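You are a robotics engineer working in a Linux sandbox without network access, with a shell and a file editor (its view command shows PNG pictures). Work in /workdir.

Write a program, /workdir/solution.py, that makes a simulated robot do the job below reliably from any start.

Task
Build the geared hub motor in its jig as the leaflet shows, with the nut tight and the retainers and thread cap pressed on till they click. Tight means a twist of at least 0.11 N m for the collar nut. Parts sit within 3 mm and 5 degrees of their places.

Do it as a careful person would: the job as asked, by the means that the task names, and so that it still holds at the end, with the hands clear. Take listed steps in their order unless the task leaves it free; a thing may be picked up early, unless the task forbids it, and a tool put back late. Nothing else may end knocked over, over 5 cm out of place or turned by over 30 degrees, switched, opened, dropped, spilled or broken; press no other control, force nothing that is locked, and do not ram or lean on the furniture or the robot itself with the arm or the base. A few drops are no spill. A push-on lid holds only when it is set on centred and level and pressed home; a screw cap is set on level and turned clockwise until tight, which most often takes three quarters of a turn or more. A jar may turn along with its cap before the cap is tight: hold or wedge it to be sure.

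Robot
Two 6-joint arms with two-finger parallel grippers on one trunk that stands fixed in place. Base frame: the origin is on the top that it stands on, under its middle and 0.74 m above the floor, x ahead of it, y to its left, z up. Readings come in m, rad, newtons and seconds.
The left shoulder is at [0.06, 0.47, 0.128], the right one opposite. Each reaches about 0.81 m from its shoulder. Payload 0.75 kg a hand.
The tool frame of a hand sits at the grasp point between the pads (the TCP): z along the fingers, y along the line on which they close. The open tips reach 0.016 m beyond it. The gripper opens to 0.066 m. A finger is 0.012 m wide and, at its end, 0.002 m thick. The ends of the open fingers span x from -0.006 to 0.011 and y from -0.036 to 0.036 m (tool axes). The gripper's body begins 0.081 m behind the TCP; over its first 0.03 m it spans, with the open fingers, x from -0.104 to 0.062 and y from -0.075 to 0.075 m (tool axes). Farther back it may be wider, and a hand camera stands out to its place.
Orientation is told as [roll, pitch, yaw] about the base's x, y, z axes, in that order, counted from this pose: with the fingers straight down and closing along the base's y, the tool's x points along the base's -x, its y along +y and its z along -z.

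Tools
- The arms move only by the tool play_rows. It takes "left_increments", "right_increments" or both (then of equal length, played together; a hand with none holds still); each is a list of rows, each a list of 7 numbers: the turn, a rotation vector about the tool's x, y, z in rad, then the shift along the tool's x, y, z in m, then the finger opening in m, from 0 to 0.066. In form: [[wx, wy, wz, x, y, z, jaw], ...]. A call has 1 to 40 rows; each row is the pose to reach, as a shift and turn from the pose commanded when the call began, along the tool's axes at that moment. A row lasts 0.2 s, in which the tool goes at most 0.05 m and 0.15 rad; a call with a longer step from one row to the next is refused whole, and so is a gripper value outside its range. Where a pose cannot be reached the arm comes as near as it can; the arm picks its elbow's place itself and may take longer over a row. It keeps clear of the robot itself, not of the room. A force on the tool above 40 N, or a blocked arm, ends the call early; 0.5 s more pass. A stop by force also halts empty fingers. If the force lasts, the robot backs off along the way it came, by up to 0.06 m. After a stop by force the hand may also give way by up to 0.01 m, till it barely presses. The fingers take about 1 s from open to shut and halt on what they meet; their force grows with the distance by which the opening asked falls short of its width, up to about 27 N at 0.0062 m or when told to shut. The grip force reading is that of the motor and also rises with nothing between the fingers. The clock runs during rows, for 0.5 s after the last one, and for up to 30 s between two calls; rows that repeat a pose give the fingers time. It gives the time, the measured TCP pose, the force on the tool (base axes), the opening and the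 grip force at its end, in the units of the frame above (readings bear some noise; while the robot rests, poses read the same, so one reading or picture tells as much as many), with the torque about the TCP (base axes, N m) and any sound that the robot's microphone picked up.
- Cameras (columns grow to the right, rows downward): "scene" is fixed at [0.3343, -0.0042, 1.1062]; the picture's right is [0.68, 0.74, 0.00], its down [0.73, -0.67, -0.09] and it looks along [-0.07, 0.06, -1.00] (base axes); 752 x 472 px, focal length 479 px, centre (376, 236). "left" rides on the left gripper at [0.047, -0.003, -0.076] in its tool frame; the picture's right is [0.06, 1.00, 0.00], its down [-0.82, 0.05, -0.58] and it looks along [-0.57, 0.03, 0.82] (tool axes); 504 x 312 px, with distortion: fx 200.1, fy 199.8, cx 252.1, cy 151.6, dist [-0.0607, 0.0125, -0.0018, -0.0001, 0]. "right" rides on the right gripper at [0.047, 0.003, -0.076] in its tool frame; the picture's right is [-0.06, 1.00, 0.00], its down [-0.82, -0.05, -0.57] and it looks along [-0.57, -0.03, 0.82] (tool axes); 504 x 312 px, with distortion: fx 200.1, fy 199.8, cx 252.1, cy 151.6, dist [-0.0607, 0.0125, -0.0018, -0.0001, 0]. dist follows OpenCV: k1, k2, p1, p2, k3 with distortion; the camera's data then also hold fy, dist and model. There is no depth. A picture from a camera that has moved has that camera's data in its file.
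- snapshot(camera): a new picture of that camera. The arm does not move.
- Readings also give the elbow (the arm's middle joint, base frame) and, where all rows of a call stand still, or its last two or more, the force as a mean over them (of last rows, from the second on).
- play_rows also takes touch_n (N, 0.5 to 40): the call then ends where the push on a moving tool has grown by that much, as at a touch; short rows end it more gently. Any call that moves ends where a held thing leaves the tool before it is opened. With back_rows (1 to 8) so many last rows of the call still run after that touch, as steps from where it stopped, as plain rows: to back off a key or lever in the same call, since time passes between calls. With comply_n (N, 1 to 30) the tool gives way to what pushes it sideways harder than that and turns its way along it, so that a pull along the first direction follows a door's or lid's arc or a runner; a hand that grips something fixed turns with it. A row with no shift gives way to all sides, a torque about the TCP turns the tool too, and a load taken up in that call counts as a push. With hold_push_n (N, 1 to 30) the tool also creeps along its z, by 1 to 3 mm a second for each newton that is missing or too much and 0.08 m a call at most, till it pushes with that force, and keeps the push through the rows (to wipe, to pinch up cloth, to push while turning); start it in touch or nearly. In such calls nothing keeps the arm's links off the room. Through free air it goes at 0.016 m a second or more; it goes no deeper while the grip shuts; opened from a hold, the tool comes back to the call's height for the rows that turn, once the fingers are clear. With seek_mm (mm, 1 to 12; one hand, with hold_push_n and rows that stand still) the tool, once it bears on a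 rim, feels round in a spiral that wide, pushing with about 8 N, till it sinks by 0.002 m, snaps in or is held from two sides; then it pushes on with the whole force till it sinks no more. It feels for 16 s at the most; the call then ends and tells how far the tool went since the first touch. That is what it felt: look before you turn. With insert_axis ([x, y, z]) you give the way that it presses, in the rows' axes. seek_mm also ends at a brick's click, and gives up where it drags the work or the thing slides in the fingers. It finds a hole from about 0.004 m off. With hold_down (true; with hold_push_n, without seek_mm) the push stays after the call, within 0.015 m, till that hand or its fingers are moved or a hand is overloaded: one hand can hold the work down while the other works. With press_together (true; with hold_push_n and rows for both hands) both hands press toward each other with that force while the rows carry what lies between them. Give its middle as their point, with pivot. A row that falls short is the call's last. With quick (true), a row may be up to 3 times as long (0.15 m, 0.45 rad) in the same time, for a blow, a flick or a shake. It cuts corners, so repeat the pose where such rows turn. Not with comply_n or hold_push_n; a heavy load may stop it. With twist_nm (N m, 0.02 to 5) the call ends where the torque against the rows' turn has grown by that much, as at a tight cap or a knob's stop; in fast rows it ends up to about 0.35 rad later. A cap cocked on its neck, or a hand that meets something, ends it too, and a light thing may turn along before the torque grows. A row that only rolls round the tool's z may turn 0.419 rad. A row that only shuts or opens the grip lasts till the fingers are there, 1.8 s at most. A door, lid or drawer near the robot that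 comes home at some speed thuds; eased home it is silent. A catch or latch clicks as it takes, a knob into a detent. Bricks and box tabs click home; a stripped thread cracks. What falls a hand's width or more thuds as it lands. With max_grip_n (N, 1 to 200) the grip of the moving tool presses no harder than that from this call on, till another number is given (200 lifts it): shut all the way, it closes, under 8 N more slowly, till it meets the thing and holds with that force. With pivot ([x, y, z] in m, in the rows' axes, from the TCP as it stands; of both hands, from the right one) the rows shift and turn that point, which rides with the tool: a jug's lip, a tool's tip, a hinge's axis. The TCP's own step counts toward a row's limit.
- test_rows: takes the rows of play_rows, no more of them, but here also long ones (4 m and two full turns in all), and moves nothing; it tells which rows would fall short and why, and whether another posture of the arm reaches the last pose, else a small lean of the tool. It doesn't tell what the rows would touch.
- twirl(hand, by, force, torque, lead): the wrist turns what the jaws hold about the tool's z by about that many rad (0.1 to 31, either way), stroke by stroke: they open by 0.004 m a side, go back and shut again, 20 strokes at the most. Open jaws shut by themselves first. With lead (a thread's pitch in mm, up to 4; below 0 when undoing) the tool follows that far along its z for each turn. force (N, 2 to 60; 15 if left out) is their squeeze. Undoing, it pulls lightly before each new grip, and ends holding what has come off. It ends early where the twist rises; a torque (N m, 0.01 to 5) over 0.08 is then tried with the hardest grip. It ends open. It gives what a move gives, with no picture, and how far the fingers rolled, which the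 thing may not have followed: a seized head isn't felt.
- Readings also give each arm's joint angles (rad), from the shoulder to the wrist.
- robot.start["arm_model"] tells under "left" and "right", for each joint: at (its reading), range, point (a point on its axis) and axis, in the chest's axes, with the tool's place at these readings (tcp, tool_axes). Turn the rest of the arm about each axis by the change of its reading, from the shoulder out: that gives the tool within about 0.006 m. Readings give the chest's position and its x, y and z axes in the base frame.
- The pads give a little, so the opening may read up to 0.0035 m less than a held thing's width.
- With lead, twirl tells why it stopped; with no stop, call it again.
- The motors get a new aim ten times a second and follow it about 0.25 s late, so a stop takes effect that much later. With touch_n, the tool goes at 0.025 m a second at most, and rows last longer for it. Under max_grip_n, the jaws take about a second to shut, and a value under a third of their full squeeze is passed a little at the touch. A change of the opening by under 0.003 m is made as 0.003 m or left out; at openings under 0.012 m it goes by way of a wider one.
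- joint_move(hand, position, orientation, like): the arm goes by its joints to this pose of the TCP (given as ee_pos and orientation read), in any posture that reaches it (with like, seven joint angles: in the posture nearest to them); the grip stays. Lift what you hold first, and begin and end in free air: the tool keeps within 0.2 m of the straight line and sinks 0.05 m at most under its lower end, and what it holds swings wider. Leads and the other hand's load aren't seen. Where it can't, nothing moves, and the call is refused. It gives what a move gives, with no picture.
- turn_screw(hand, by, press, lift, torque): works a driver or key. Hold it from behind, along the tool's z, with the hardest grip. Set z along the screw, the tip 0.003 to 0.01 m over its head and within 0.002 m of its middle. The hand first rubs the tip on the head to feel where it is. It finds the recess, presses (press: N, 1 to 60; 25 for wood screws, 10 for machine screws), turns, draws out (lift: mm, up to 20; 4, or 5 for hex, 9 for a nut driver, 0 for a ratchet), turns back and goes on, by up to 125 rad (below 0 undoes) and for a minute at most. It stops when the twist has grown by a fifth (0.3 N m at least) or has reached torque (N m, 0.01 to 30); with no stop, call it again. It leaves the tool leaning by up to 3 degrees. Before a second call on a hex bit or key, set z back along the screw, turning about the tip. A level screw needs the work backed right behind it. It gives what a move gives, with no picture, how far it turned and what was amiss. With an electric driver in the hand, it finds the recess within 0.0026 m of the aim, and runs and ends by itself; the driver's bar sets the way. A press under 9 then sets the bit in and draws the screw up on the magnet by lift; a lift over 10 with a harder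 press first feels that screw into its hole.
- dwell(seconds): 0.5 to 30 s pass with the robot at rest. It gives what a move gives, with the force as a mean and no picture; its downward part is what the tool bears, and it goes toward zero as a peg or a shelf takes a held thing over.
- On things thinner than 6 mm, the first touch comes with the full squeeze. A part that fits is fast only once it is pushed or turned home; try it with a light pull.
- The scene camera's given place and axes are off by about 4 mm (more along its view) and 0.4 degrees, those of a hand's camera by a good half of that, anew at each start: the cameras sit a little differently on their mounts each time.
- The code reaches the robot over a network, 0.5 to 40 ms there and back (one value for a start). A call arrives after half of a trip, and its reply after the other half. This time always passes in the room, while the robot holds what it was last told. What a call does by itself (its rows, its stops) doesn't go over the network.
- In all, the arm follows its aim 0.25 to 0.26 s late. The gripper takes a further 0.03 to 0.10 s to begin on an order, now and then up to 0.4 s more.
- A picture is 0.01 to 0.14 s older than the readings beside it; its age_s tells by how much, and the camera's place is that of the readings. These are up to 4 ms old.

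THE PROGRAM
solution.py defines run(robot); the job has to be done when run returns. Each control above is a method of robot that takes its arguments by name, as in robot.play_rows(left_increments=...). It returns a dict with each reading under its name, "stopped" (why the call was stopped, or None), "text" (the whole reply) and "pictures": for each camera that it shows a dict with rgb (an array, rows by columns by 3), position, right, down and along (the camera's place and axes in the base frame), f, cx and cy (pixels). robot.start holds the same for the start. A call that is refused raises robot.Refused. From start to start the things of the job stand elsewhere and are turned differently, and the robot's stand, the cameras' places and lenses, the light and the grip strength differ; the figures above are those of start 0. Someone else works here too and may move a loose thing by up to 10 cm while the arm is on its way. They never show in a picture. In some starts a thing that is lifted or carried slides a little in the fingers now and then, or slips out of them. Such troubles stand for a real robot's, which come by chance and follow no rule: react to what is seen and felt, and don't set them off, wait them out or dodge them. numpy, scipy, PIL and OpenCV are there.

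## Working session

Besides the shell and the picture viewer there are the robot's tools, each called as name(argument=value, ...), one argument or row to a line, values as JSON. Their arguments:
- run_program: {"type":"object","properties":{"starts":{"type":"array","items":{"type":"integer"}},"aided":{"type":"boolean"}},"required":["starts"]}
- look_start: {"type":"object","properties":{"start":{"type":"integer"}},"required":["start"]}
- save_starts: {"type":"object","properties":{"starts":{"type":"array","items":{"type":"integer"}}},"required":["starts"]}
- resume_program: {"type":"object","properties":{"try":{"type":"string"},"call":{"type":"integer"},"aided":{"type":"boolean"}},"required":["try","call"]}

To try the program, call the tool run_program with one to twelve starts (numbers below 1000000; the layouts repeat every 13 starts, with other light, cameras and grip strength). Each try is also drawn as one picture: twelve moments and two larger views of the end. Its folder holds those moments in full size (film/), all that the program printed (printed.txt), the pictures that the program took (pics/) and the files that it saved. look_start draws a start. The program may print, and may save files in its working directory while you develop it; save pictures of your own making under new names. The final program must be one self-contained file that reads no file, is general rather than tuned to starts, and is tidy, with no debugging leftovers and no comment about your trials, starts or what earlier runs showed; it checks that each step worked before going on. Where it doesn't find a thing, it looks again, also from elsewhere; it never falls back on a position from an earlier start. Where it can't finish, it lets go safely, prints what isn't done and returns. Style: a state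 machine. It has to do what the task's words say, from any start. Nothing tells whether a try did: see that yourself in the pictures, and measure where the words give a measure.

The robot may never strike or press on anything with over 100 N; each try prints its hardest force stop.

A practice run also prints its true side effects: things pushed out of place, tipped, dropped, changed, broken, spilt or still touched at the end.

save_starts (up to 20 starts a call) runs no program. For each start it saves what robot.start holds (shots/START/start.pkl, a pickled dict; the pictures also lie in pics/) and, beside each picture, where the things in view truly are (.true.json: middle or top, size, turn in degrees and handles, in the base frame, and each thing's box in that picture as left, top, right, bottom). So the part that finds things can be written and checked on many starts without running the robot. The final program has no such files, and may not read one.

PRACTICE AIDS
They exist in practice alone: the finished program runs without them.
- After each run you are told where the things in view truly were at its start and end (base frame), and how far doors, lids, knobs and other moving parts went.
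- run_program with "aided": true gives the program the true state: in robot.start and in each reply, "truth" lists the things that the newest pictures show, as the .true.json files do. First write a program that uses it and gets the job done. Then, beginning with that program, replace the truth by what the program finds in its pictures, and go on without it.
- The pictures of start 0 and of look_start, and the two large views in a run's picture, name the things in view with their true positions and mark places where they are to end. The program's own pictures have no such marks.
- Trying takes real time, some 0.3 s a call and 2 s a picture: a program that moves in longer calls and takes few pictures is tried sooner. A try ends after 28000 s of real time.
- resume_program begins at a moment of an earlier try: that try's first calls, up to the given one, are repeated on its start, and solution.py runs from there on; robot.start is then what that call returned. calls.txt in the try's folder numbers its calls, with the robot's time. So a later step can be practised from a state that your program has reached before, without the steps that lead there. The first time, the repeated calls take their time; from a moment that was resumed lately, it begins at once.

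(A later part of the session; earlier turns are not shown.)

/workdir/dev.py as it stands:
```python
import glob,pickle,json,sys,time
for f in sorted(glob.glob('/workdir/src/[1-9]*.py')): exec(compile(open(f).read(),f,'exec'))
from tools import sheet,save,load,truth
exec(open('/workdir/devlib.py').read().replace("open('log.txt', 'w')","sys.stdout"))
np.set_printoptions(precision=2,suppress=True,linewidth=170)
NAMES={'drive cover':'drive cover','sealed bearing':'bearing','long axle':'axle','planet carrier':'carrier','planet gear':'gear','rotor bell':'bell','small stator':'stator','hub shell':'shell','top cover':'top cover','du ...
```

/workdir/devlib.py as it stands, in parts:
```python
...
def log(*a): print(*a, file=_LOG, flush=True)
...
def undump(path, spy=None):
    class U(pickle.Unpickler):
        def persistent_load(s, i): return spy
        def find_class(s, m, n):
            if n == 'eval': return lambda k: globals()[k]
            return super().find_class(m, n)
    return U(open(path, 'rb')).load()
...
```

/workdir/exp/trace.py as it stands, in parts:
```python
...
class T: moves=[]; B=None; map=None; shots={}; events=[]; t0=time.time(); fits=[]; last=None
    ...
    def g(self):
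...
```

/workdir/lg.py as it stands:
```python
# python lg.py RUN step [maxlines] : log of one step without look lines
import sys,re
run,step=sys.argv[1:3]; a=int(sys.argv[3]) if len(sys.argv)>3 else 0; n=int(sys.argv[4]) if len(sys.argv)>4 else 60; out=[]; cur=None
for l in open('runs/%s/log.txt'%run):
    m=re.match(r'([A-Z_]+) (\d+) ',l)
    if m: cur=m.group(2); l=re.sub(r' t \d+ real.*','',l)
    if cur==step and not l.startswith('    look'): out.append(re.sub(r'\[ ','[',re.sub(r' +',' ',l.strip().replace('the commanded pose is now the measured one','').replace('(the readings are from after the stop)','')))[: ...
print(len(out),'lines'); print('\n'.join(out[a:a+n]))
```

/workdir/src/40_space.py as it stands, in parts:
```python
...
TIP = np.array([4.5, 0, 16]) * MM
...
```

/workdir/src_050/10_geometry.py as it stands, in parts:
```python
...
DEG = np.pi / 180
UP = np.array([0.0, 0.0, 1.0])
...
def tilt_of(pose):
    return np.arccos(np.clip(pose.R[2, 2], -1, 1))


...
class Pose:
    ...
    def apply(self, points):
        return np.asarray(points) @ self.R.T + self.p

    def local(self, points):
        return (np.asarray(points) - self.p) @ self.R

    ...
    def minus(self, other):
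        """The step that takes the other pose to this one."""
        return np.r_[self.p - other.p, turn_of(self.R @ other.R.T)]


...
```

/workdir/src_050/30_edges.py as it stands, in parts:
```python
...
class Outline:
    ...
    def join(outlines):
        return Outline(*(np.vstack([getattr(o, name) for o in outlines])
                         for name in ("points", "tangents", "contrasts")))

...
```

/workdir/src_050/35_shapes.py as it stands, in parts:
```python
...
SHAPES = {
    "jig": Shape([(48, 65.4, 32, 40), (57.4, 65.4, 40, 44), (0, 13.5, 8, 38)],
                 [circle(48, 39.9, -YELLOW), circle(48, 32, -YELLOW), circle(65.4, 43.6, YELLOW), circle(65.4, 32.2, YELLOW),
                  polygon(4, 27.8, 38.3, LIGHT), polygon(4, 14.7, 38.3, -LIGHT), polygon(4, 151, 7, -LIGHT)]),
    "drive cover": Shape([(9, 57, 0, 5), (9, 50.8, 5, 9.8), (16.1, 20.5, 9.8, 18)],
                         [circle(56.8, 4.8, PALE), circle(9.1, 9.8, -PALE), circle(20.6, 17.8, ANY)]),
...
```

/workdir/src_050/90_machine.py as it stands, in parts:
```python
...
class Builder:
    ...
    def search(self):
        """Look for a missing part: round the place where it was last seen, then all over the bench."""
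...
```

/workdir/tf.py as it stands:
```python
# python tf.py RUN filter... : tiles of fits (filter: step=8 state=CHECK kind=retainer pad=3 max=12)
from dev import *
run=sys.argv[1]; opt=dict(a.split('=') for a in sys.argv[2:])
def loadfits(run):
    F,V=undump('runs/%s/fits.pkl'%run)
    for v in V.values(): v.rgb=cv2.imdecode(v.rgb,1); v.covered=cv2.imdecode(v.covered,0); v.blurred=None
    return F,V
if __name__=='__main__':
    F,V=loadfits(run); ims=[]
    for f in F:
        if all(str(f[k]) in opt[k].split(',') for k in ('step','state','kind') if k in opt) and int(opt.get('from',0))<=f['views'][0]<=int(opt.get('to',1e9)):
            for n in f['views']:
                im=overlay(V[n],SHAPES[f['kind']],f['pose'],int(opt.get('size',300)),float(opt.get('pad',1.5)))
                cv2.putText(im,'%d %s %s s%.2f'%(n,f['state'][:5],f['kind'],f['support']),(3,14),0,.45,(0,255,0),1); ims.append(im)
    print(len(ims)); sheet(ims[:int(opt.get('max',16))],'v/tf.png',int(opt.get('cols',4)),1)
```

View /workdir/v/tf.png

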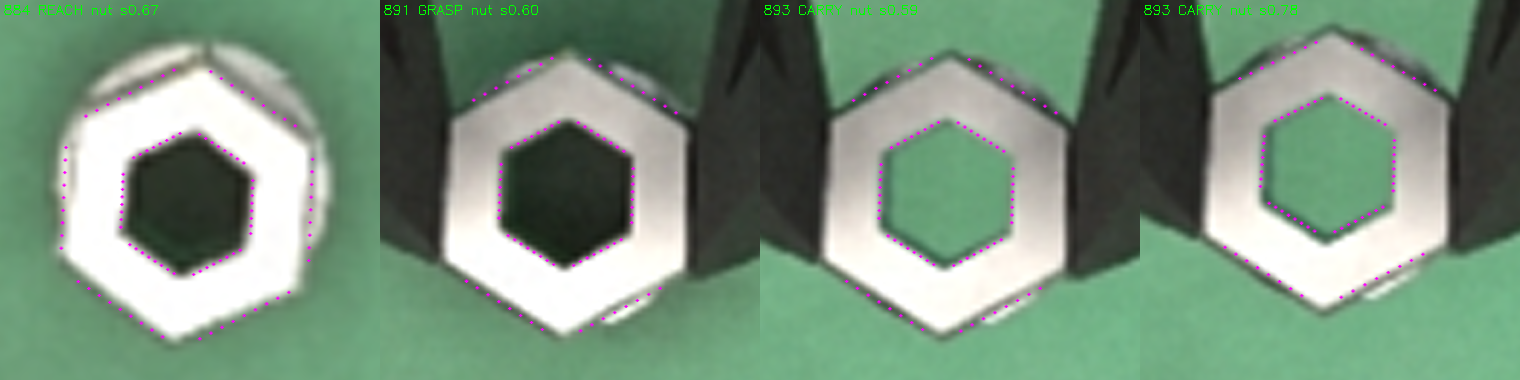

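```bash
cd /workdir; cat src/30_edges.py
```

```text
# ---------------------------------------------------------------- fitting outlines to pictures

EDGE_STEP = 0.25
EDGE_NOISE = 0.35


class Outline:
    """Points on a body's edges, their tangents, and the change of colour towards the tangent's right."""

    def __init__(self, points, tangents, contrasts):
        self.points = np.asarray(points, float)
        self.tangents = np.broadcast_to(tangents, self.points.shape)
        self.contrasts = np.broadcast_to(contrasts, self.points.shape)

    def only(self, keep):
        return Outline(self.points[keep], self.tangents[keep], self.contrasts[keep])

    @staticmethod
    def join(outlines):
        return Outline(*(np.vstack([getattr(o, name) for o in outlines])
                         for name in ("points", "tangents", "contrasts")))

    def project(self, view, pose):
        """Pixels and unit normals in a view."""
        pixels = view.pixels(pose.apply(self.points))
        along = unit(view.pixels(pose.apply(self.points + 1e-5 * self.tangents)) - pixels + 1e-12)
        return pixels, np.c_[-along[:, 1], along[:, 0]]


def segment(start, end, count, contrast):
    start, end = np.asarray(start, float), np.asarray(end, float)
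    return Outline(np.linspace(start, end, count), unit(end - start), contrast)


def expected_part(change, contrasts):
    """How much of a change of colour is the expected one; no contrast means that any will do."""
    return np.where(contrasts.any(-1), (change * contrasts).sum(-1), np.linalg.norm(change, axis=-1) / 3 ** 0.5)


def edge_strengths(view, pixels, normals, contrasts, reach):
    """Offsets along the normals and the strength of the expected edge at each."""
    offsets = np.arange(-reach - 0.75, reach + 0.76, EDGE_STEP)
    lines = pixels[:, None] + offsets[:, None] * normals[:, None]
    aside = 0.8 * np.c_[normals[:, 1], -normals[:, 0]][:, None]
    colours = sum(sample(view.smooth(), lines + k * aside, cv2.INTER_CUBIC) for k in (-1, 0, 1)) / 3
    return offsets[2:-2], expected_part(colours[:, 4:] - colours[:, :-4], contrasts[:, None])


def find_edges(view, pixels, normals, contrasts, reach):
    """The best edge near each pixel and a weight for it."""
    offsets, strength = edge_strengths(view, pixels, normals, contrasts, reach)
    middle = strength[:, 1:-1]
    peaks = (middle >= strength[:, :-2]) & (middle > strength[:, 2:])
    merit = peaks * np.maximum(middle, 0) * np.exp(-0.7 * (offsets[1:-1] / reach) ** 2)
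    rows, best = np.arange(len(pixels)), merit.argmax(1) + 1
    before, peak, after = (strength[rows, best + k] for k in (-1, 0, 1))
    shift = offsets[best] + EDGE_STEP * np.clip(0.5 * (before - after) / (before - 2 * peak + after - 1e-9), -1, 1)
    weight = (merit.max(1) > 0) * np.clip((peak - 3) / 9, 0, 1)
    return pixels + shift[:, None] * normals, weight


class Fit:
    """A body's pose fitted to edges. The columns of freedom are its likely steps away from the guess."""

    def __init__(self, views, outline_of, guess, freedom, reaches=(3, 2, 1.5, 1.5), start=0.0):
        amounts = np.zeros(freedom.shape[1]) + start
        self.support, self.count = 0.0, 0
        for reach in reaches:
            pose = guess.moved(freedom @ amounts)
            seen = []
            for view in views:
                outline = outline_of(view, pose)
                if len(outline.points):
                    pixels, normals = outline.project(view, pose)
                    seen.append((view, outline.points, normals,
                                 *find_edges(view, pixels, normals, outline.contrasts, reach)))
            if not seen:
                break
            weight = np.concatenate([entry[4] for entry in seen])

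            def misses(step):
                trial = guess.moved(freedom @ (amounts + step))
                return np.concatenate([((view.pixels(trial.apply(points)) - found) * normals).sum(1)
                                       for view, points, normals, found, _ in seen])

            miss, J = slopes(misses, len(amounts), 1e-3)
            step = np.zeros(len(amounts))
            for scale in np.geomspace(reach, 0.3 * reach, 5):
                trust = weight / (1 + ((miss + J @ step) / scale) ** 2) ** 2 / EDGE_NOISE ** 2 / 4
                normal = J.T @ (J * trust[:, None]) + np.eye(len(amounts))
                step = -np.linalg.solve(normal, J.T @ (trust * miss) + amounts)
            amounts = amounts + step
            self.count = len(miss)
            self.support = np.mean(weight * (np.abs(miss + J @ step) < 0.6))
        self.pose = guess.moved(freedom @ amounts)
        self.merit = self.support - 0.006 * amounts @ amounts


def edge_merits(views, outline_of, guess, steps):
    """For each step away from the guess, how well the outline then lies on edges."""
    turns = Rotation.from_rotvec(steps[:, 3:]).as_matrix() @ guess.R
    merits = [np.zeros((len(steps), 1))]
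    for view in views:
        outline = outline_of(view, guess)
        outline = outline.only(slice(None, None, len(outline.points) // 120 + 1))
        if len(outline.points):
            pixels, ahead = (view.pixels(points @ turns.transpose(0, 2, 1) + (guess.p + steps[:, None, :3]))
                             for points in (outline.points, outline.points + 1e-4 * outline.tangents))
            along, slope = unit(ahead - pixels + 1e-12), sample(view.gradient(), pixels)
            change = slope[..., 3:] * along[..., :1] - slope[..., :3] * along[..., 1:]
            merits.append(np.tanh(expected_part(change, outline.contrasts) / 10))
    return np.hstack(merits).mean(1)


def best_fit(views, outline_of, guesses, freedom, tries=600):
    """The best of the fits that begin at the most promising ones of many poses round the guesses."""
    amounts = np.random.default_rng(0).normal(0, 1.2, (tries, freedom.shape[1])) * (np.arange(tries) > 0)[:, None]
    merits = np.array([edge_merits(views, outline_of, guess, amounts @ freedom.T) for guess in guesses])
    merits -= 0.006 * (amounts ** 2).sum(1)
    fits = []
    for _ in range(4):
        n, best = np.unravel_index(merits.argmax(), merits.shape)
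        fits.append(Fit(views, outline_of, guesses[n], freedom, (2.5, 1.5, 1.5), amounts[best]))
        merits[n, np.linalg.norm(amounts - amounts[best], axis=1) < 0.5] = -np.inf
    return max(fits, key=lambda fit: fit.merit)


def freedom(shift, twist=(0, 0, 0), axes=np.eye(3), lever=(0, 0, 0)):
    """Likely shifts along and turns about the given axes, as steps of a pose that lies a lever off the pivot."""
    steps = np.kron(np.eye(2), axes) * np.r_[shift, twist]
    steps[:3] += np.cross(steps[3:].T, lever).T
    return steps[:, steps.any(0)]


FINGER_EDGES = np.array([[[14.22, 12.04, -8], [9.89, 3.34, 13]],
                         [[7, 0, 15.9], [1.5, 0, 15.7]],
                         [[-1.34, 0.23, 13], [-13.44, 3.57, -20]]]) * MM


FINGER_BLOCKS = np.array([[[9.3, 0, 16], [9.3, 2.2, 16], [0, 0, 16], [0, 2.2, 16],
                           [20, 5, -40], [20, 24, -40], [-22, 5, -42], [-22, 24, -42]],
                          [[24, 6, -37], [24, 25, -37], [27, 7, -50], [27, 26, -50],
                           [18, 7, -68], [18, 27, -68], [-24, 6, -56], [-24, 26, -56]]]) * MM


def cover_fingers(view, hand, width):
    """Mark the pixels that the fingers hide."""
    for block in FINGER_BLOCKS:
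        for side in (-1, 1):
            corners = (block + [0, width / 2, 0]) * [1, side, 1]
            points = np.linspace(corners[:, None], corners, 8).reshape(-1, 3)
            pixels = np.clip(view.pixels(hand.apply(points)), -900, 1400)
            cv2.fillConvexPoly(view.covered, cv2.convexHull(np.int32(np.rint(pixels))), 1)
    view.covered = cv2.dilate(view.covered, np.ones((5, 5), np.uint8))


def finger_outline(width):
    edges = []
    for side in (-1, 1):
        for ends, count in zip(FINGER_EDGES, (20, 8, 24)):
            start, end = ((ends + [0, width / 2, 0]) * [1, side, 1])[::side]
            edges.append(segment(start, end, count, [0, 1, 0]))
    return Outline.join(edges)


def find_fingers(views, mount, width):
    """The hand's pose in its camera's axes, from the open fingers' outline in the mean of some views."""
    mean = copy.copy(views[0])
    mean.rgb = np.mean([view.rgb for view in views], 0)
    mean.pose = Pose(CAMERA_ON_HAND + [0, mount.p[1], 0], mount.R)
    outline = finger_outline(width)
    fit = Fit([mean], lambda view, pose: outline, Pose(), freedom([3 * MM] * 3, [0.3 * DEG] * 3), (14, 7, 3, 1.5, 1.5))
    return mean.pose.inverse() @ fit.pose, fit.support
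```

```bash
cd /workdir; cat > t64.py <<'E'
from dev import *
for run in sorted(glob.glob('runs/050_start*')+glob.glob('runs/048_start*')):
    F,V=undump(run+'/fits.pkl'); out=[]
    for a,b in zip(F,F[1:]):
        if a['state'] in('CARRY','ALIGN') and a['views']==b['views'] and b['tries']==3000 and a['kind']==b['kind'] and b['support']>a['support']+.12:
            H=b['hand']; g=b['guess']; tip=H.apply(TIP); d=(b['pose'].apply(g.local(tip))-tip)@H.R*1e3; r=b['pose'].minus(g)[3:]@H.R/DEG
            t=b['truth']; e='' if not t else ' true tilt %s fit %.0f err %.1f/%.1f'%(t['tilt'],tilt_of(b['pose'])/DEG,*[np.linalg.norm(x['pose'].apply(UP*SHAPES[x['kind']].height/2)-t['centre'])*1e3 for x in (a,b)])
            out.append('  %d %s #%d %s s%.2f>%.2f d%s r%s%s'%(a['step'],a['kind'],a['views'][0],a['state'][:2],a['support'],b['support'],np.round(d,1),np.round(r),e))
    print(run[5:]); print('\n'.join(out[:7]))
E
python t64.py; cat rf.py | head -50
```

```text
048_start23
  7 retainer #361 AL s0.59>0.75 d[-0.8 -0.1  2.1] r[0. 2. 0.] true tilt 0 fit 3 err 180.5/180.2
  15 seal #913 CA s0.68>0.90 d[-0.7  0.   1.5] r[ 0. -3.  0.] true tilt 0 fit 2 err 1.2/2.2
  15 seal #993 CA s0.76>0.96 d[-1.3  0.1  2.6] r[-0. -4. -0.] true tilt 0 fit 4 err 1.3/3.4
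  15 seal #1097 CA s0.62>0.98 d[-1.4  0.1  2.7] r[-0. -5.  0.] true tilt 0 fit 5 err 0.8/3.3
  17 washer #1337 CA s0.43>0.64 d[ 1.7  0.1 -2.9] r[-0.  3.  0.] true tilt 0 fit 3 err 0.7/3.8
  17 washer #1402 CA s0.48>0.61 d[ 1.8  0.  -2.5] r[-0.  3. -0.] true tilt 0 fit 3 err 0.8/2.4
048_start24
  19 cap #1291 CA s0.66>0.87 d[-0.9  0.1  2.4] r[ 0.  0. -0.]
048_start25
  16 spacer #844 AL s0.59>0.73 d[ 0.5 -0.  -1.9] r[-0. -3. -0.] true tilt 1 fit 3 err 1.5/2.9
  19 cap #1070 AL s0.60>0.76 d[ 0.3  0.  -0.9] r[-0. -7. -0.]
048_start26
  3 carrier #187 AL s0.21>0.68 d[3.8 0.  4.5] r[0. 1. 0.] true tilt 1 fit 1 err 5.8/0.6
  12 shell #534 AL s0.35>0.49 d[-2.6  0.   3.3] r[0. 1. 1.] true tilt 1 fit 0 err 2.7/3.6
  13 top cover #575 AL s0.37>0.82 d[0.  0.1 4.6] r[-0.  0. -0.] true tilt 0 fit 0 err 4.4/1.0
  15 seal #681 CA s0.85>1.00 d[-1.1  0.   2. ] r[ 0. -5. -0.] true tilt 0 fit 5 err 1.5/3.1
  15 seal #733 CA s0.87>1.00 d[-1.   0.   1.8] r[ 0. -3. -0.] true tilt 0 fit 3 err 1.0/2.5
  15 seal #782 CA s0.85>1.00 d[-1.   0.   1.9] r[-0. -4. -0.] true tilt 0 fit 4 err 0.5/2.0
  15 seal #883 AL s0.68>0.92 d[-0.5  0.   2.1] r[-0. -1. -0.] true tilt 1 fit 2 err 0.4/1.9
048_start27

048_start28
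  15 seal #860 CA s0.78>1.00 d[-1.2  0.   2.3] r[-0. -4. -0.] true tilt 0 fit 4 err 1.4/3.5
  19 cap #1180 CA s0.63>1.00 d[-3.6  0.   6.2] r[ 0. -1. -0.]
048_start29
  11 stator #564 AL s0.78>0.98 d[ 0.7 -0.   3.9] r[-0.  0.  0.] true tilt 1 fit 1 err 0.8/0.7
  15 seal #790 CA s0.82>1.00 d[-1.3  0.   2.4] r[-0. -4. -0.] true tilt 0 fit 5 err 1.5/3.7
048_start30
  4 gear #237 AL s0.75>0.88 d[-3.4 -0.   3.7] r[-0. -4. -0.] true tilt 3 fit 5 err 3.3/0.4
  12 shell #550 AL s0.28>0.43 d[-1.6 -0.2  2.9] r[0. 1. 2.] true tilt 1 fit 0 err 2.8/2.6
  15 seal #747 CA s0.82>0.98 d[-0.6  0.   1.2] r[-0. -2. -0.] true tilt 0 fit 2 err 1.0/1.7
048_start31
  17 washer #804 CA s0.68>0.82 d[ 1.4 -0.1 -2. ] r[ 0.  5. -0.] true tilt 0 fit 5 err 0.9/2.8
048_start32
  15 seal #728 CA s0.76>0.98 d[-1.1  0.1  2.3] r[-0. -6.  0.] true tilt 0 fit 5 err 0.9/2.9
  15 seal #756 CA s0.73>0.93 d[-0.3  0.2  1.9] r[ -0. -12.  -0.] true tilt 14 fit 20 err 1.4/3.1
  15 seal #776 CA s0.82>1.00 d[-0.7  0.1  1.8] r[-0. -4.  0.] true tilt 1 fit 4 err 1.7/3.1
  15 seal #837 CA s0.82>0.98 d[-0.8  0.1  2. ] r[-0. -5. -0.] true tilt 0 fit 5 err 1.4/2.9
  15 seal #892 CA s0.85>1.00 d[-0.9  0.   2.1] r[ 0. -4. -0.] true tilt 0 fit 4 err 0.6/2.1
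  15 seal #971 CA s0.85>1.00 d[-1.   0.1  2.2] r[ 0. -4. -0.] true tilt 0 fit 4 err 1.0/2.7
  19 cap #1288 CA s0.52>0.66 d[-0.6  0.1  1.6] r[ 0. -1.  0.]
050_start33

050_start34
  12 shell #584 CA s0.36>0.49 d[-0.5 -0.1  0.8] r[0. 0. 0.] true tilt 0 fit 0 err 2.2/0.6
  17 washer #855 CA s0.66>0.82 d[ 1.3 -0.1 -2. ] r[ 0.  5. -0.] true tilt 0 fit 5 err 1.0/3.0
  18 nut #893 CA s0.59>0.78 d[1.7 0.1 0.6] r[-0. 22. -0.]
  19 cap #1149 AL s0.71>0.86 d[-0.7  0.1  2. ] r[ 0.  1. -0.]
050_start35
  16 spacer #743 AL s0.62>0.78 d[-2.9  0.1  2.4] r[ 0. -8.  0.] true tilt 1 fit 8 err 1.3/4.0
  18 nut #810 CA s0.59>0.76 d[-2.2 -0.   1.2] r[  0. -15.  -0.]
  19 cap #951 CA s0.65>0.92 d[-1.5  0.   2.5] r[-0. -1.  0.]
050_start36
  12 shell #636 CA s0.31>0.48 d[-2.6  0.8  3.1] r[ 1. -0.  2.] true tilt 0 fit 1 err 1.7/3.0
050_start37
  3 carrier #207 AL s0.20>0.57 d[ 3.2 -0.   3.7] r[-0.  1. -0.] true tilt 1 fit 1 err 5.4/0.8
  4 gear #258 AL s0.24>0.73 d[2.  0.  3.2] r[-0.  1.  0.] true tilt 3 fit 1 err 2.2/0.9
  17 washer #874 CA s0.66>0.93 d[ 2.  -0.1 -3.1] r[-0.  4.  0.] true tilt 0 fit 4 err 0.7/3.7
  19 cap #1060 CA s0.59>0.75 d[-0.8  0.1  2.1] r[-0. -1.  0.]
050_start38
  16 spacer #844 AL s0.77>0.90 d[ 0.1 -0.  -3. ] r[-0. -8. -0.] true tilt 1 fit 8 err 0.7/3.5
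  19 cap #1062 AL s0.57>0.82 d[-0.9  0.   2.8] r[-0.  1. -0.]
050_start39
  19 cap #1024 CA s0.62>0.75 d[ 1.   0.1 -2.3] r[ 0. -6.  0.]
050_start40
  13 top cover #660 AL s0.37>0.83 d[0.1 0.1 4.8] r[-0. -0.  0.] true tilt 1 fit 1 err 3.5/0.7
  19 cap #1039 CA s0.59>0.75 d[-0.8  0.   1.9] r[ 0. -1. -0.]
050_start41
  19 cap #958 CA s0.60>1.00 d[-3.5  0.1  5.9] r[-0. -2. -0.]
050_start42
  19 cap #944 AL s0.53>0.78 d[-1.1  0.1  3. ] r[ 0.  3. -0.]
# python rf.py kind RUNGLOB[,RUNGLOB] [show=STATE,STATE] [n=12] [fix=1]: bundle-adjust a shape's centred circles with the true poses as priors
import sys; args=sys.argv[1:]; sys.argv=['x','']
from tf import *
opt=dict(a.split('=') for a in args[2:]); kind=args[0].replace('_',' '); sh=SHAPES[kind]; G=[]
for r in sorted(x for g in args[1].split(',') for x in glob.glob('runs/'+g)):
    F,V=undump(r+'/fits.pkl'); seen=set(); per={}
    for f in F:
        t=f['truth']
        if f['kind']!=kind or t is None or f['tries']>1000 or f['state']=='SEARCH' or f['views'][0] in seen: continue
        if STEPS[f['step']].kind!=kind or np.linalg.norm(t['centre']-f['pose'].apply(UP*sh.height/2))>.008: continue
        seen.add(f['views'][0]); st={'GRASP':'HELD','CARRY':'HELD','ALIGN':'HELD'}.get(f['state'],f['state']); per[st]=per.get(st,0)+1
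        if per[st]>int(opt.get('per',3)): continue
        vs=[V[n] for n in f['views']]
        for v in vs:
            if v.rgb.ndim<3: v.rgb=cv2.imdecode(v.rgb,1); v.covered=cv2.imdecode(v.covered,0)
        R=f['pose'].R if t['tilt'] else upright(UP,yaw_of(f['pose'])).R
        p=t['centre']-R[:,2]*t['size'][2]/2; known=f['pose'].p[2] if st=='REACH' else STEPS[f['step']].seat*MM
        if st!='HELD' and abs(p[2]-known)<.0011: p[2]=known
        G.append(dict(views=vs,pose=Pose(p,R),st=st,tilt=t['tilt'],fit=f['pose'],run=r[-2:],half=t['size'][2]/2,sig=[.6,.6,.15 if st!='HELD' else .4]+[.2+.7*min(t['tilt'],4)]*2))
E=Outline.join([sh.edges,*sh.rims]); isrim=np.arange(len(E.points))>=len(sh.edges.points); key=np.round(np.c_[np.hypot(*E.points[:,:2].T),E.points[:,2]]*1e3,2); u,inv,cnt=np.unique(key,axis=0,return_inverse=True,return_counts=True); inv=inv.ravel()
circ=[i for i in range(len(u)) if cnt[i]>=24]; n=2*len(circ); x=np.zeros(n+5*len(G)); sig=np.r_[[1e-3 if 'fix' in opt else 1.5]*n,np.ravel([g['sig'] for g in G])]
def posed(g,d):
    c=g['pose'].apply(UP*g['half']); R=turn(np.r_[d[3:],0]*DEG)@g['pose'].R; return Pose(c+d[:3]*MM-R[:,2]*g['half'],R)
for reach in (5,4,3,2,1.5,1.5):
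    A=[];b=[];w=[];tag=[];col=[]
    for gi,g in enumerate(G):
        d0=x[n+5*gi:n+5*gi+5]; P=posed(g,d0); g['adj']=P
        for v in g['views']:
            eye=P.local(v.pose.p)
            for ci,c in enumerate(circ):
                o=E.only(inv==c); o=o.only(~(isrim[inv==c]&(((eye-o.points)*o.points)[:,:2].sum(1)>0))&v.sees(P.apply(o.points))&~sh.hides(o.points,eye))
                if g['st']=='CHECK' and kind=='stator': o=o.only(~SHAPES['bell'].hides(o.points+UP*.0275,eye+UP*.0275))
                if not len(o.points): continue
                out=unit(o.points*[1,1,0]); o=Outline(o.points+(out*x[2*ci]+UP*x[2*ci+1])*MM,o.tangents,o.contrasts); px,nm=o.project(v,P); fd,wt=find_edges(v,px,nm,o.contrasts,reach)
                J=np.zeros((len(px),len(x))); W=P.apply(o.points); d=lambda W2:((v.pixels(W2)-px)*nm).sum(1)*100
                J[:,2*ci]=d(W+out@P.R.T*1e-5); J[:,2*ci+1]=d(W+P.R[:,2]*1e-5)
                for k in range(5): J[:,n+5*gi+k]=d(posed(g,d0+.01*np.eye(5)[k]).apply(o.points))
                near=((eye-o.points)*o.points)[:,:2].sum(1)>0
                A.append(J); b.append(((fd-px)*nm).sum(1)); w.append(wt); tag+=[(ci,int(k),('REACH','HELD','CHECK').index(g['st'])) for k in near]
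                col.append((sample(v.smooth(),(px-nm)[None])-sample(v.smooth(),(px+nm)[None]))[0])
    A=np.vstack(A); b=np.concatenate(b); w=np.concatenate(w); s=np.zeros(len(x)); tag=np.array(tag); col=np.vstack(col)
    for sc in np.geomspace(reach,.3*reach,4):
        t=w/(1+((b-A@s)/sc)**2)**2/.5; s=np.linalg.solve(A.T@(A*t[:,None])+np.diag(sig**-2.),A.T@(t*b)-x/sig**2)
    x+=s; res=b-A@s
print(kind,len(G),'groups; held tilts true/adj',[(g['tilt'],round(tilt_of(g['adj'])/DEG)) for g in G if g['st']=='HELD'][:14])
for ci,c in enumerate(circ):
    txt=''
    for k,name in enumerate(('far','near')):
        m=(tag[:,0]==ci)&(tag[:,1]==k)
        if m.sum()>9: txt+=' | %s n%d in %s inward %s'%(name,m.sum(),'/'.join('%.2f'%np.mean((w*(abs(res)<.6))[m&(tag[:,2]==j)]) if (m&(tag[:,2]==j)).any() else '-' for j in range(3)),np.median(col[m],0).astype(int))
```

```bash
cd /workdir; for r in runs/04[4-9]_start* runs/05[01]_start*; do grep -n -B1 "left the\|has left\|did not get" $r/log.txt 2>/dev/null | grep SETBACK | while read l; do n=${l%%:*}; echo "${r#runs/} $(head -$n $r/log.txt | grep -E '^[A-Z_]+ [0-9]' | tail -1 | cut -c1-40) :: $(echo $l | cut -c1-150)"; done; done | head -40
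```

```text
047_start13 PRESS 7 retainer call 326 t 0 real 978 :: 378: SETBACK the left arm was stopped: stopped in row 7 (left hand): the held thing left the tool; the commanded pose is now the measured one
047_start15 CARRY 10 bell call 467 t 830 real 1307 :: 576: SETBACK the left arm was stopped: stopped in row 4 (left hand): the held thing left the tool; the commanded pose is now the measured one
047_start15 RECOVER 10 bell call 592 t 1014 real 149 :: 771: SETBACK the left arm was stopped: stopped in row 2 (left hand): the held thing left the tool; the commanded pose is now the measured one
047_start15 RECOVER 10 bell call 614 t 1062 real 153 :: 806: SETBACK the left arm was stopped: stopped in row 2 (left hand): the held thing left the tool; the commanded pose is now the measured one
047_start16 CARRY 10 bell call 466 t 830 real 1280 :: 567: SETBACK the left arm was stopped: stopped in row 6 (left hand): the held thing left the tool; the commanded pose is now the measured one
047_start16 CARRY 10 bell call 489 t 878 real 1321 :: 599: SETBACK the left arm was stopped: stopped in row 6 (left hand): the held thing left the tool; the commanded pose is now the measured one
047_start16 CARRY 10 bell call 509 t 925 real 1361 :: 628: SETBACK the left arm was stopped: stopped in row 6 (left hand): the held thing left the tool; the commanded pose is now the measured one
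047_start16 CARRY 10 bell call 533 t 973 real 1402 :: 661: SETBACK the left arm was stopped: stopped in row 6 (left hand): the held thing left the tool; the commanded pose is now the measured one
047_start17 CARRY 10 bell call 522 t 875 real 1269 :: 638: SETBACK the left arm was stopped: stopped in row 3 (left hand): the held thing left the tool; the commanded pose is now the measured one
047_start17 CARRY 10 bell call 546 t 922 real 1310 :: 675: SETBACK the left arm was stopped: stopped in row 4 (left hand): the held thing left the tool; the commanded pose is now the measured one
047_start19 RECOVER 10 bell call 476 t 835 real 1288 :: 582: SETBACK the left arm was stopped: stopped in row 2 (left hand): the held thing left the tool; the commanded pose is now the measured one
047_start19 CARRY 10 bell call 499 t 884 real 1328 :: 612: SETBACK the bell has left the fingers
047_start19 RECOVER 10 bell call 499 t 884 real 1328 :: 615: SETBACK the left arm was stopped: stopped in row 1 (left hand): the held thing left the tool; the commanded pose is now the measured one
047_start19 CARRY 10 bell call 523 t 934 real 1372 :: 653: SETBACK the left arm was stopped: stopped in row 5 (left hand): the held thing left the tool; the commanded pose is now the measured one
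047_start19 RECOVER 10 bell call 549 t 986 real 1419 :: 693: SETBACK the left arm was stopped: stopped in row 2 (left hand): the held thing left the tool; the commanded pose is now the measured one
047_start19 RECOVER 10 bell call 571 t 1033 real 146 :: 726: SETBACK the left arm was stopped: stopped in row 2 (left hand): the held thing left the tool; the commanded pose is now the measured one
047_start19 RECOVER 10 bell call 595 t 1084 real 150 :: 765: SETBACK the left arm was stopped: stopped in row 2 (left hand): the held thing left the tool; the commanded pose is now the measured one
047_start19 CARRY 10 bell call 622 t 1135 real 1548 :: 806: SETBACK the left arm was stopped: stopped in row 4 (left hand): the held thing left the tool; the commanded pose is now the measured one
047_start20 RECOVER 10 bell call 499 t 862 real 1323 :: 605: SETBACK the left arm was stopped: stopped in row 2 (left hand): the held thing left the tool; the commanded pose is now the measured one
047_start20 RECOVER 10 bell call 522 t 912 real 1369 :: 638: SETBACK the left arm was stopped: stopped in row 2 (left hand): the held thing left the tool; the commanded pose is now the measured one
048_start23 PRESS 9 retainer call 465 t 0 real 1311 :: 591: SETBACK the right arm was stopped: stopped in row 4 (right hand): the held thing left the tool; the commanded pose is now the measured one
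048_start23 PRESS 9 retainer call 472 t 0 real 1330 :: 605: SETBACK the right arm was stopped: stopped in row 4 (right hand): the held thing left the tool; the commanded pose is now the measured one
048_start23 PRESS 9 retainer call 479 t 0 real 1351 :: 619: SETBACK the right arm was stopped: stopped in row 4 (right hand): the held thing left the tool; the commanded pose is now the measured one
048_start23 GRASP 15 seal call 939 t 0 real 2679 :: 1223: SETBACK the fingers did not get the seal
048_start24 PRESS 8 retainer call 434 t 0 real 1158 :: 534: SETBACK the left arm was stopped: stopped in row 4 (left hand): the held thing left the tool; the commanded pose is now the measured one
048_start24 PRESS 8 retainer call 441 t 0 real 1175 :: 548: SETBACK the left arm was stopped: stopped in row 4 (left hand): the held thing left the tool; the commanded pose is now the measured one
048_start24 PRESS 9 retainer call 498 t 0 real 1310 :: 635: SETBACK the right arm was stopped: stopped in row 4 (right hand): the held thing left the tool; the commanded pose is now the measured one
048_start27 GRASP 1 bearing call 117 t 0 real 550 :: 103: SETBACK the fingers did not get the bearing
048_start27 GRASP 1 bearing call 129 t 0 real 561 :: 116: SETBACK the fingers did not get the bearing
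048_start27 GRASP 1 bearing call 137 t 0 real 571 :: 129: SETBACK the fingers did not get the bearing
048_start27 GRASP 1 bearing call 145 t 0 real 581 :: 143: SETBACK the fingers did not get the bearing
048_start27 GRASP 1 bearing call 154 t 0 real 591 :: 156: SETBACK the fingers did not get the bearing
048_start27 GRASP 1 bearing call 162 t 0 real 599 :: 169: SETBACK the fingers did not get the bearing
048_start27 GRASP 1 bearing call 170 t 0 real 609 :: 182: SETBACK the fingers did not get the bearing
048_start27 GRASP 1 bearing call 178 t 0 real 619 :: 197: SETBACK the fingers did not get the bearing
048_start27 GRASP 1 bearing call 188 t 0 real 631 :: 211: SETBACK the fingers did not get the bearing
048_start27 GRASP 1 bearing call 197 t 0 real 640 :: 224: SETBACK the fingers did not get the bearing
048_start27 GRASP 1 bearing call 205 t 0 real 650 :: 237: SETBACK the fingers did not get the bearing
048_start27 GRASP 1 bearing call 213 t 0 real 659 :: 250: SETBACK the fingers did not get the bearing
048_start27 GRASP 1 bearing call 221 t 0 real 668 :: 263: SETBACK the fingers did not get the bearing
```

```bash
cd /workdir; cat > ev.py <<'E'
import sys,glob,re
for r in sorted(sum([glob.glob('runs/%s_start*'%a) for a in sys.argv[1:]],[])):
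    st=''; out=[]
    for l in open(r+'/log.txt'):
        if re.match(r'[A-Z_]+ \d',l): st=' '.join(l.split()[:3])+'#'+l.split('call ')[1].split()[0]
        if 'SETBACK' in l and re.search('left the tool|has left',l) and not st.startswith(('PRESS',)) and not ('bell' in st and '047' in r): out.append(st)
    if out: print(r[5:],out)
E
python ev.py 047 048 050; python lg.py 050_start37 | head -0; grep -n -B12 -A12 "has left" runs/050_start37/log.txt | cut -c1-150 | head -60
```

```text
048_start29 ['GRASP 14 bearing#690', 'CARRY 18 nut#938']
048_start30 ['GRASP 13 top#582', 'CARRY 14 bearing#640']
050_start37 ['GRASP 0 drive#69']Traceback (most recent call last):
  File "/workdir/lg.py", line 3, in <module>
    run,step=sys.argv[1:3]; a=int(sys.argv[3]) if len(sys.argv)>3 else 0; n=int(sys.argv[4]) if len(sys.argv)>4 else 60; out=[]; cur=None
    ^^^^^^^^
ValueError: not enough values to unpack (expected 2, got 1)
```

```bash
cd /workdir; grep -n -B8 -A22 "left the tool" runs/048_start29/log.txt | cut -c1-190 | tail -34; echo ------; grep -n -B6 -A16 "left the tool" runs/048_start30/log.txt | cut -c1-190 | tail -26; echo -----;  grep -n -B4 -A10 "left the tool" runs/050_start37/log.txt | cut -c1-190
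```

```text
920-ALIGN 14 bearing call 709 t 1238 real 1891
921-    look right #710 n137 jump [ 0.04 -0.1  -0.01] left [ 0.05 -0.06 -0.01]
--
1203-    look left #937 n55 jump [-0.1  -0.    0.05] left [-0.09 -0.    0.05]
1204-    fit nut s0.62 n81 at [209.8 291.1   0. ] d [ 0.2 -0.9  0. ] [0.  0.  0.2] tilt 0.0 
1205-      938 tip [-1.6  2.3 42.6] F [-0.4 -0.2 -3.5] T -0.04 w 19.9 
1206-CARRY 18 nut call 938 t 1552 real 2607
1207-    look left #939 n34 jump [ 0.04 -0.    0.14] left [0.04 0.   0.13]
1208-    fit nut s0.99 n81 at [210.  290.9  38.7] d [-0.2  0.6 -0.5] [3.6 1.9 0.3] tilt 4.0 
1209-    fit nut s0.94 n81 at [210.1 290.7  38.4] d [-0.1  0.3 -0.8] [3.6 1.9 0.4] tilt 4.0 
1210-      heard ['thud']
1211:  SETBACK the left arm was stopped: stopped in row 14 (left hand): the held thing left the tool; the commanded pose is now the measured one
1212-RECOVER 18 nut call 940 t 1556 real 2611
1213-      941 part [ 64.6 -25.3 213.9] tilt 0.0 F [ 0.2 -1.8  0.8] T 0.05 w 34.1 
1214-      942 part [ 69.2 -23.8 235.8] tilt 0.0 F [ 0.3 -0.5 -2.1] T 0.02 w 34.1 
1215-SEARCH 18 nut call 942 t 1559 real 2612
1216-    look left #944 n117 jump [ 0.04  0.04 -0.04] left [ 0.04  0.04 -0.03]
1217-    look left #946 n71 jump [-0.15  0.15  0.02] left [-0.14  0.13  0.02]
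1218-    look left #948 n60 jump [0.02 0.06 0.02] left [0.02 0.05 0.02]
1219-  missing ['nut'] truth []
1220-CHOOSE 18 nut call 948 t 0 real 2620
1221-SEARCH 18 nut call 948 t 0 real 2620
1222-    look left #950 n46 jump [-0.01  0.09  0.05] left [-0.    0.07  0.03]
1223-    look left #952 n146 jump [ 0.13 -0.02  0.07] left [ 0.07 -0.    0.07]
1224-    look left #954 n155 jump [0.01 0.08 0.09] left [0.   0.07 0.08]
1225-    look left #956 n156 jump [ 0.06 -0.01  0.  ] left [ 0.06 -0.    0.01]
1226-    look left #958 n154 jump [0.   0.06 0.11] left [0.01 0.06 0.09]
1227-    look left #960 n102 jump [-0.17  0.1   0.01] left [-0.14  0.07  0.01]
1228-    look left #962 n97 jump [0.04 0.11 0.09] left [0.03 0.09 0.08]
1229-    look right #965 n0 jump [0. 0. 0.] left [0. 0. 0.]
1230-    look right #967 n72 jump [0.14 0.11 0.1 ] left [0.09 0.06 0.06]
1231-    look right #969 n61 jump [-0.07  0.06  0.06] left [-0.06  0.05  0.04]
1232-    look right #971 n174 jump [0.   0.25 0.05] left [0.   0.19 0.04]
1233-    look right #973 n186 jump [-0.01  0.05  0.01] left [-0.01  0.03  0.01]
------
725-      584 tip [-0.9  0.3  6.8] F [ 0.6 -0.3  2.2] T 0.01 w 61.8 
726-      585 tip [-0.5 -0.3  8.5] F [ 1.2 -1.  -1.6] T -0.05 w 61.8 
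727-      586 tip [ 0.4 -0.8 10.1] F [ 1.1 -1.2  0.5] T 0.03 w 41.6 
728-    look left #587 n40 jump [ 0.07 -0.11  0.01] left [ 0.04 -0.08  0.  ]
729-    fit top cover s0.69 n120 at [342.1 280.3   0. ] d [-0.2 -0.6  0. ] [0. 0. 0.] tilt 0.0 ERR [ 0.4  0.4 -0.3] tilt 0
730-      588 tip [ 2.2 -2.2 53.7] F [ 0.   0.2 -0.1] T -0.02 w 0.0 
731:  SETBACK the left arm was stopped: stopped in row 6 (left hand): the held thing left the tool; the commanded pose is now the measured one
732-RECOVER 13 top cover call 588 t 1015 real 1542
733-      589 tip [ 2.  -2.1 53.6] F [-0.3  0.3  0.2] T -0.01 w 61.6 
734-      590 tip [ 4.4 -5.2 94.3] F [ 0.7  0.  -3.1] T -0.01 w 61.6 
735-CHOOSE 13 top cover call 590 t 1018 real 1544
736-  plan left to axle m4.2 at [342. 280.   0.] lean 10 twist 4 -> -3
737-REACH 13 top cover call 590 t 1018 real 1544
738-    look left #592 n74 jump [ 0.06 -0.07  0.22] left [ 0.05 -0.05  0.17]
739-    fit top cover s0.92 n135 at [343.1 279.1   0. ] d [ 1.  -1.3  0. ] [0. 0. 0.] tilt 0.0 ERR [ 0.4  0.1 -0.3] tilt 0
740-GRASP 13 top cover call 593 t 0 real 1547
741-      594 tip [ 2.1  0.1 26.1] F [0.  0.1 1. ] T -0.01 w 61.6 
742-      595 tip [ 0.9 -0.8 23.7] F [-0.2  0.1  0.8] T -0.03 w 61.6 
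743-      596 tip [ 0.4 -1.   9.6] F [ 1.5 -0.6  1.6] T 0.01 w 61.6 
744-      597 tip [ 0.1 -0.7 10.4] F [ 2.3 -1.8 -1.1] T -0.02 w 61.6 
745-      598 tip [ 1.  -1.4  9.5] F [-3.   1.4 -0.1] T 0.00 w 61.6 
746-      599 tip [-1.6  0.9  7.7] F [ 0.9 -1.1  1.7] T 0.05 w 61.6 
747-      600 tip [-0.7 -0.2  7.8] F [ 0.2 -0.6  1.2] T -0.05 w 61.6 
-----
29-      73 tip [-0.7  0.1 11.1] F [-0.5  0.3  4.8] T 0.04 w 41.4 
30-    look right #74 n0 jump [0. 0. 0.] left [0. 0. 0.]
31-    fit drive cover s0.89 n134 at [ 306.8 -224.8    0. ] d [-0.4  0.2  0. ] [0. 0. 0.] tilt 0.0 ERR [-0.4 -0.5  0. ] tilt 0
32-      75 tip [ 0.9  1.1 49.4] F [ 1.1 -0.1  0.1] T 0.01 w 0.0 
33:  SETBACK the right arm was stopped: stopped in row 5 (right hand): the held thing left the tool; the commanded pose is now the measured one
34-RECOVER 0 drive cover call 75 t 225 real 456
35-      76 tip [ 1.2  1.4 49.2] F [-0.3 -0.8  0.2] T -0.01 w 61.3 
36-      77 tip [ 3.7  4.3 83.5] F [ 0.8  0.5 -1.9] T 0.02 w 61.3 
37-CHOOSE 0 drive cover call 77 t 228 real 458
38-  plan right to jig m4.4 at [ 307. -225.    0.] lean -0 twist -45 -> -1
39-REACH 0 drive cover call 77 t 228 real 463
40-    look right #79 n11 jump [-0.15 -0.24 -0.01] left [-0.06 -0.09  0.  ]
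41-    fit drive cover s0.84 n159 at [ 307.8 -223.9    0. ] d [1. 1. 0.] [0. 0. 0.] tilt 0.0 ERR [-0.4  0.5  0. ] tilt 0
42-GRASP 0 drive cover call 80 t 0 real 467
43-      81 tip [ 0.2  1.4 28.3] F [0.6 0.5 1.8] T 0.00 w 61.3 
--
486-      413 tip [ 24.3 -13.2 131.6] F [-1.  3.  0.] T 0.04 w 10.4 
487-      414 tip [ 24.3 -13.2 131.6] F [-0.9  3.1 -0.4] T 0.00 w 10.4 
488-      415 tip [ 24.3 -13.2 131.6] F [-1.9  3.3  0.8] T 0.06 w 10.4 
489-      416 tip [ 44.1  23.2 131.5] F [-0.3  1.  -1.4] T 0.06 w 4.5 
490:  SETBACK the left arm was stopped: stopped in row 4 (left hand): the held thing left the tool; the commanded pose is now the measured one
491-RECOVER 8 retainer call 416 t 773 real 1026
492-      417 tip [ 44.1  22.3 170.3] F [ 0.   0.6 -2.5] T 0.03 w 4.5 
493-CHECK 8 retainer call 417 t 775 real 1026
494-    look left #419 n107 jump [0.02 0.   0.04] left [ 0.01 -0.01  0.04]
495-    look left #421 n84 jump [ 0.1   0.01 -0.  ] left [ 0.08 -0.01  0.  ]
496-    fit axle s0.73 n273 at [171.3  -7.1  12. ] d [-0.   0.1  0. ] [-0.1 -0.4  0. ] tilt 0.0 ERR [ 0.2  0.3 -0. ] tilt 0
497-    fit carrier s0.70 n1101 at [171.1  -6.7  63. ] d [0.1 0.6 0. ] [-0.  -0.   0.1] tilt 0.1 ERR [ 0.   0.7 -0. ] tilt 0
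498-    fit carrier s0.70 n1101 at [171.2  -6.7  63. ] d [0.1 0.6 0. ] [ 0.  -0.  -5.9] tilt 0.1 ERR [ 0.   0.7 -0. ] tilt 0
499-    fit retainer s0.79 n148 at [149.9  14.1  85.9] d [-0.  -0.4 -0.2] [-0.1  0.1 -0. ] tilt 0.2 ERR [-50.2  13.2   0.4] tilt 0
500-    fit retainer s0.77 n146 at [149.8  14.   85.9] d [-0. -0.  0.] [-0.5  0.3 -0. ] tilt 0.7 ERR [-50.2  13.1   0.4] tilt 0
--
503-      423 tip [ 15.2 -18.  139.3] F [ 0.   4.  -0.4] T 0.00 w 10.9 
504-      424 tip [ 15.2 -18.  139.3] F [-0.4  4.4  0.9] T 0.00 w 10.9 
505-      425 tip [ 15.2 -18.  139.3] F [-0.4  4.7 -0.6] T 0.03 w 10.9 
506-      426 tip [-18.6   6.5 146.7] F [ 0.2 -0.5  0.1] T 0.00 w 3.4 
507:  SETBACK the left arm was stopped: stopped in row 4 (left hand): the held thing left the tool; the commanded pose is now the measured one
508-RECOVER 8 retainer call 426 t 789 real 1052
509-      427 tip [-19.    5.3 183.8] F [-0.1 -0.6 -2.5] T -0.01 w 3.4 
510-CHECK 8 retainer call 427 t 790 real 1053
511-    look left #429 n68 jump [0.   0.08 0.07] left [-0.    0.07  0.06]
512-    look left #431 n94 jump [ 0.01 -0.06 -0.03] left [ 0.01 -0.05 -0.02]
513-    fit axle s0.74 n276 at [171.5  -7.   12. ] d [0.1 0.1 0. ] [-0. -0.  0.] tilt 0.0 ERR [ 0.3  0.4 -0. ] tilt 0
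514-    fit carrier s0.70 n1129 at [171.   -6.4  63. ] d [-0.3  0.1  0. ] [0.  0.  2.2] tilt 0.1 ERR [-0.1 -0.1 -0. ] tilt 0
515-    fit carrier s0.70 n1129 at [171.   -6.4  63. ] d [-0.3  0.1  0. ] [-0.  -0.  -3.8] tilt 0.1 ERR [-0.1 -0.1 -0. ] tilt 0
516-    fit retainer s0.77 n149 at [149.   13.6  85.8] d [ 0.1 -0.2  1.3] [-0.1  0.1  0. ] tilt 0.2 ERR [-50.1  11.7   0.3] tilt 0
517-    fit retainer s0.75 n148 at [149.   13.4  85.8] d [-0.  -0.2 -0.1] [-1.6  0.4  0. ] tilt 1.8 ERR [-50.1  11.6   0.2] tilt 0
--
520-      433 tip [ 25.6 -15.1 135.2] F [-2.5  3.2  0. ] T 0.04 w 10.9 
521-      434 tip [ 25.6 -15.1 135.2] F [-1.   4.   0.2] T 0.04 w 10.9 
522-      435 tip [ 25.6 -15.1 135.2] F [-2.   4.4  0.2] T 0.02 w 10.9 
523-      436 tip [ 45.5  24.  137.8] F [-0.3  0.9 -0.4] T -0.02 w 3.1 
524:  SETBACK the left arm was stopped: stopped in row 4 (left hand): the held thing left the tool; the commanded pose is now the measured one
525-RECOVER 8 retainer call 436 t 804 real 1076
526-      437 tip [ 46.   23.2 171.3] F [ 0.1 -0.6 -2.5] T 0.03 w 3.1 
527-CHECK 8 retainer call 437 t 806 real 1077
528-    look left #439 n95 jump [ 0.04 -0.08 -0.03] left [ 0.03 -0.07 -0.03]
529-    look left #441 n61 jump [0.06 0.01 0.11] left [0.05 0.01 0.09]
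530-    fit axle s0.73 n276 at [171.3  -7.   12. ] d [-0.2 -0.1  0. ] [ 0.  -0.1  0. ] tilt 0.1 ERR [-0.1  0.3 -0. ] tilt 0
531-    fit carrier s0.70 n1111 at [170.7  -6.6  63. ] d [ 0.  -0.1  0. ] [-0.   0.  -3.4] tilt 0.1 ERR [-0.4  0.7 -0. ] tilt 0
532-    fit carrier s0.70 n1111 at [170.7  -6.6  63. ] d [ 0.  -0.1  0. ] [-0.  -0.   2.6] tilt 0.1 ERR [-0.4  0.7 -0. ] tilt 0
533-    fit retainer s0.77 n148 at [149.8  14.9  86.2] d [-0.1  0.   1.7] [-0.1  0.2 -0. ] tilt 0.2 ERR [-50.3  15.    0.7] tilt 0
534-    fit retainer s0.76 n147 at [149.7  14.9  86.2] d [-0.1 -0.   0. ] [-0.3  0.5  0. ] tilt 0.8 ERR [-50.4  15.    0.7] tilt 0
```

```bash
cd /workdir; ls runs/048_start29 | head -40 | tr '\n' ' '; echo; grep -n -A14 "^CARRY 14 bearing call 640" runs/048_start30/log.txt | cut -c1-220 | head -24; grep -n "missing\|^[A-Z]* 1[45]" runs/048_start30/log.txt | cut -c1-200 | sed -n 1,22p; cat runs/048_start29/*.txt | grep -i "nut" | tail -3 | cut -c1-400
```

```text
calls.txt ck00.pkl ck01.pkl ck02.pkl ck03.pkl ck04.pkl ck05.pkl ck06.pkl ck07.pkl ck08.pkl ck09.pkl ck10.pkl ck11.pkl ck12.pkl ck13.pkl ck14.pkl ck15.pkl ck16.pkl ck17.pkl ck18.pkl film film.png fits.pkl log.txt moves.pkl pics printed.txt solution.py 
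802:CARRY 14 bearing call 640 t 1084 real 1641
803-  SETBACK the bearing has left the fingers
804-RECOVER 14 bearing call 640 t 1084 real 1641
805-      641 part [119.1 -48.4  43.5] tilt 0.6 F [ 1.9 -1.5 -1.3] T 0.03 w 45.8 
806-      642 part [118.6 -49.1  64.8] tilt 0.7 F [ 0.5  0.  -2.5] T 0.04 w 45.8 
807-SEARCH 14 bearing call 642 t 1086 real 1642
808-    look left #644 n247 jump [-0.    0.02 -0.01] left [-0.01  0.02 -0.01]
809-    look left #646 n182 jump [-0.07  0.05  0.02] left [-0.06  0.04  0.02]
810-    look left #648 n152 jump [-0.01  0.02  0.06] left [-0.01  0.01  0.05]
811-    fit bearing s0.84 n432 at [259.5 111.1   0. ] d [-0.7  1.6  0. ] [0. 0. 0.] tilt 0.0 ERR [ 0.3 -0.3  0. ] tilt 0
812-  missing [] truth [('sealed bearing', [0.22, -0.01, 0.055], 0), ('sealed bearing', [0.268, 0.112, 0.005], 0)]
813-CHOOSE 14 bearing call 648 t 0 real 1652
814-  plan left to axle m4.0 at [259. 111.   0.] lean -10 twist 76 -> -123
815-REACH 14 bearing call 648 t 0 real 1652
816-    look left #650 n145 jump [ 0.08  0.04 -0.07] left [ 0.07  0.04 -0.07]
18:  parts [('jig', 211, -10), ('bell', 105, -200), ('drive cover', 319, -218), ('top cover', 342, 281), ('carrier', 333, -373), ('stator', 343, 103), ('axle', 105, -285), ('shell', 53, 160), ('gear',
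30:  missing [] truth [('drive cover', [0.384, -0.239, 0.009], 0)]
790:CHOOSE 14 bearing call 632 t 0 real 1628
792:REACH 14 bearing call 632 t 0 real 1628
795:GRASP 14 bearing call 635 t 0 real 1634
802:CARRY 14 bearing call 640 t 1084 real 1641
804:RECOVER 14 bearing call 640 t 1084 real 1641
807:SEARCH 14 bearing call 642 t 1086 real 1642
812:  missing [] truth [('sealed bearing', [0.22, -0.01, 0.055], 0), ('sealed bearing', [0.268, 0.112, 0.005], 0)]
813:CHOOSE 14 bearing call 648 t 0 real 1652
815:REACH 14 bearing call 648 t 0 real 1652
818:GRASP 14 bearing call 651 t 0 real 1659
826:CARRY 14 bearing call 657 t 1108 real 1666
830:ALIGN 14 bearing call 660 t 1122 real 1680
835:INSERT 14 bearing call 662 t 1123 real 1683
845:RELEASE 14 bearing call 671 t 1134 real 1738
849:CHECK 14 bearing call 674 t 1137 real 1748
855:PRESS 14 bearing call 678 t 0 real 1757
875:CHECK 14 bearing call 697 t 1171 real 1858
881:PRESS 14 bearing call 701 t 0 real 1866
914:CHECK 14 bearing call 733 t 1220 real 2092
920:CHOOSE 15 seal call 737 t 0 real 2098
  missing ['nut'] truth []
CHOOSE 18 nut call 1109 t 0 real 2907
Stopped: the nut was not where it should be. Not fitted: nut, cap.
```

```bash
cd /workdir; ls runs/048_start29/film; ls runs/048_start29/pics | tail -4; ls runs/048_start29/pics | wc -l; python - <<'E'
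import cv2,glob,numpy as np
fs=sorted(glob.glob('runs/048_start29/pics/*.png'))
import json
sel=fs[-62:-50]
print(sel[0],sel[-1])
ims=[cv2.imread(f) for f in sel]
ims=[cv2.resize(i,(504,312)) for i in ims]
cv2.imwrite('v/a.png',np.vstack([np.hstack(ims[i:i+3]) for i in range(0,12,3)]))
E
```

```text
00_0s.png
01_50s.png
02_122s.png
03_245s.png
04_341s.png
05_467s.png
06_653s.png
07_906s.png
08_1180s.png
09_1451s.png
10_1694s.png
11_1966s.png
993_left.json
993_left.png
998_left.json
998_left.png
518
runs/048_start29/pics/550_right.png runs/048_start29/pics/639_left.png
```

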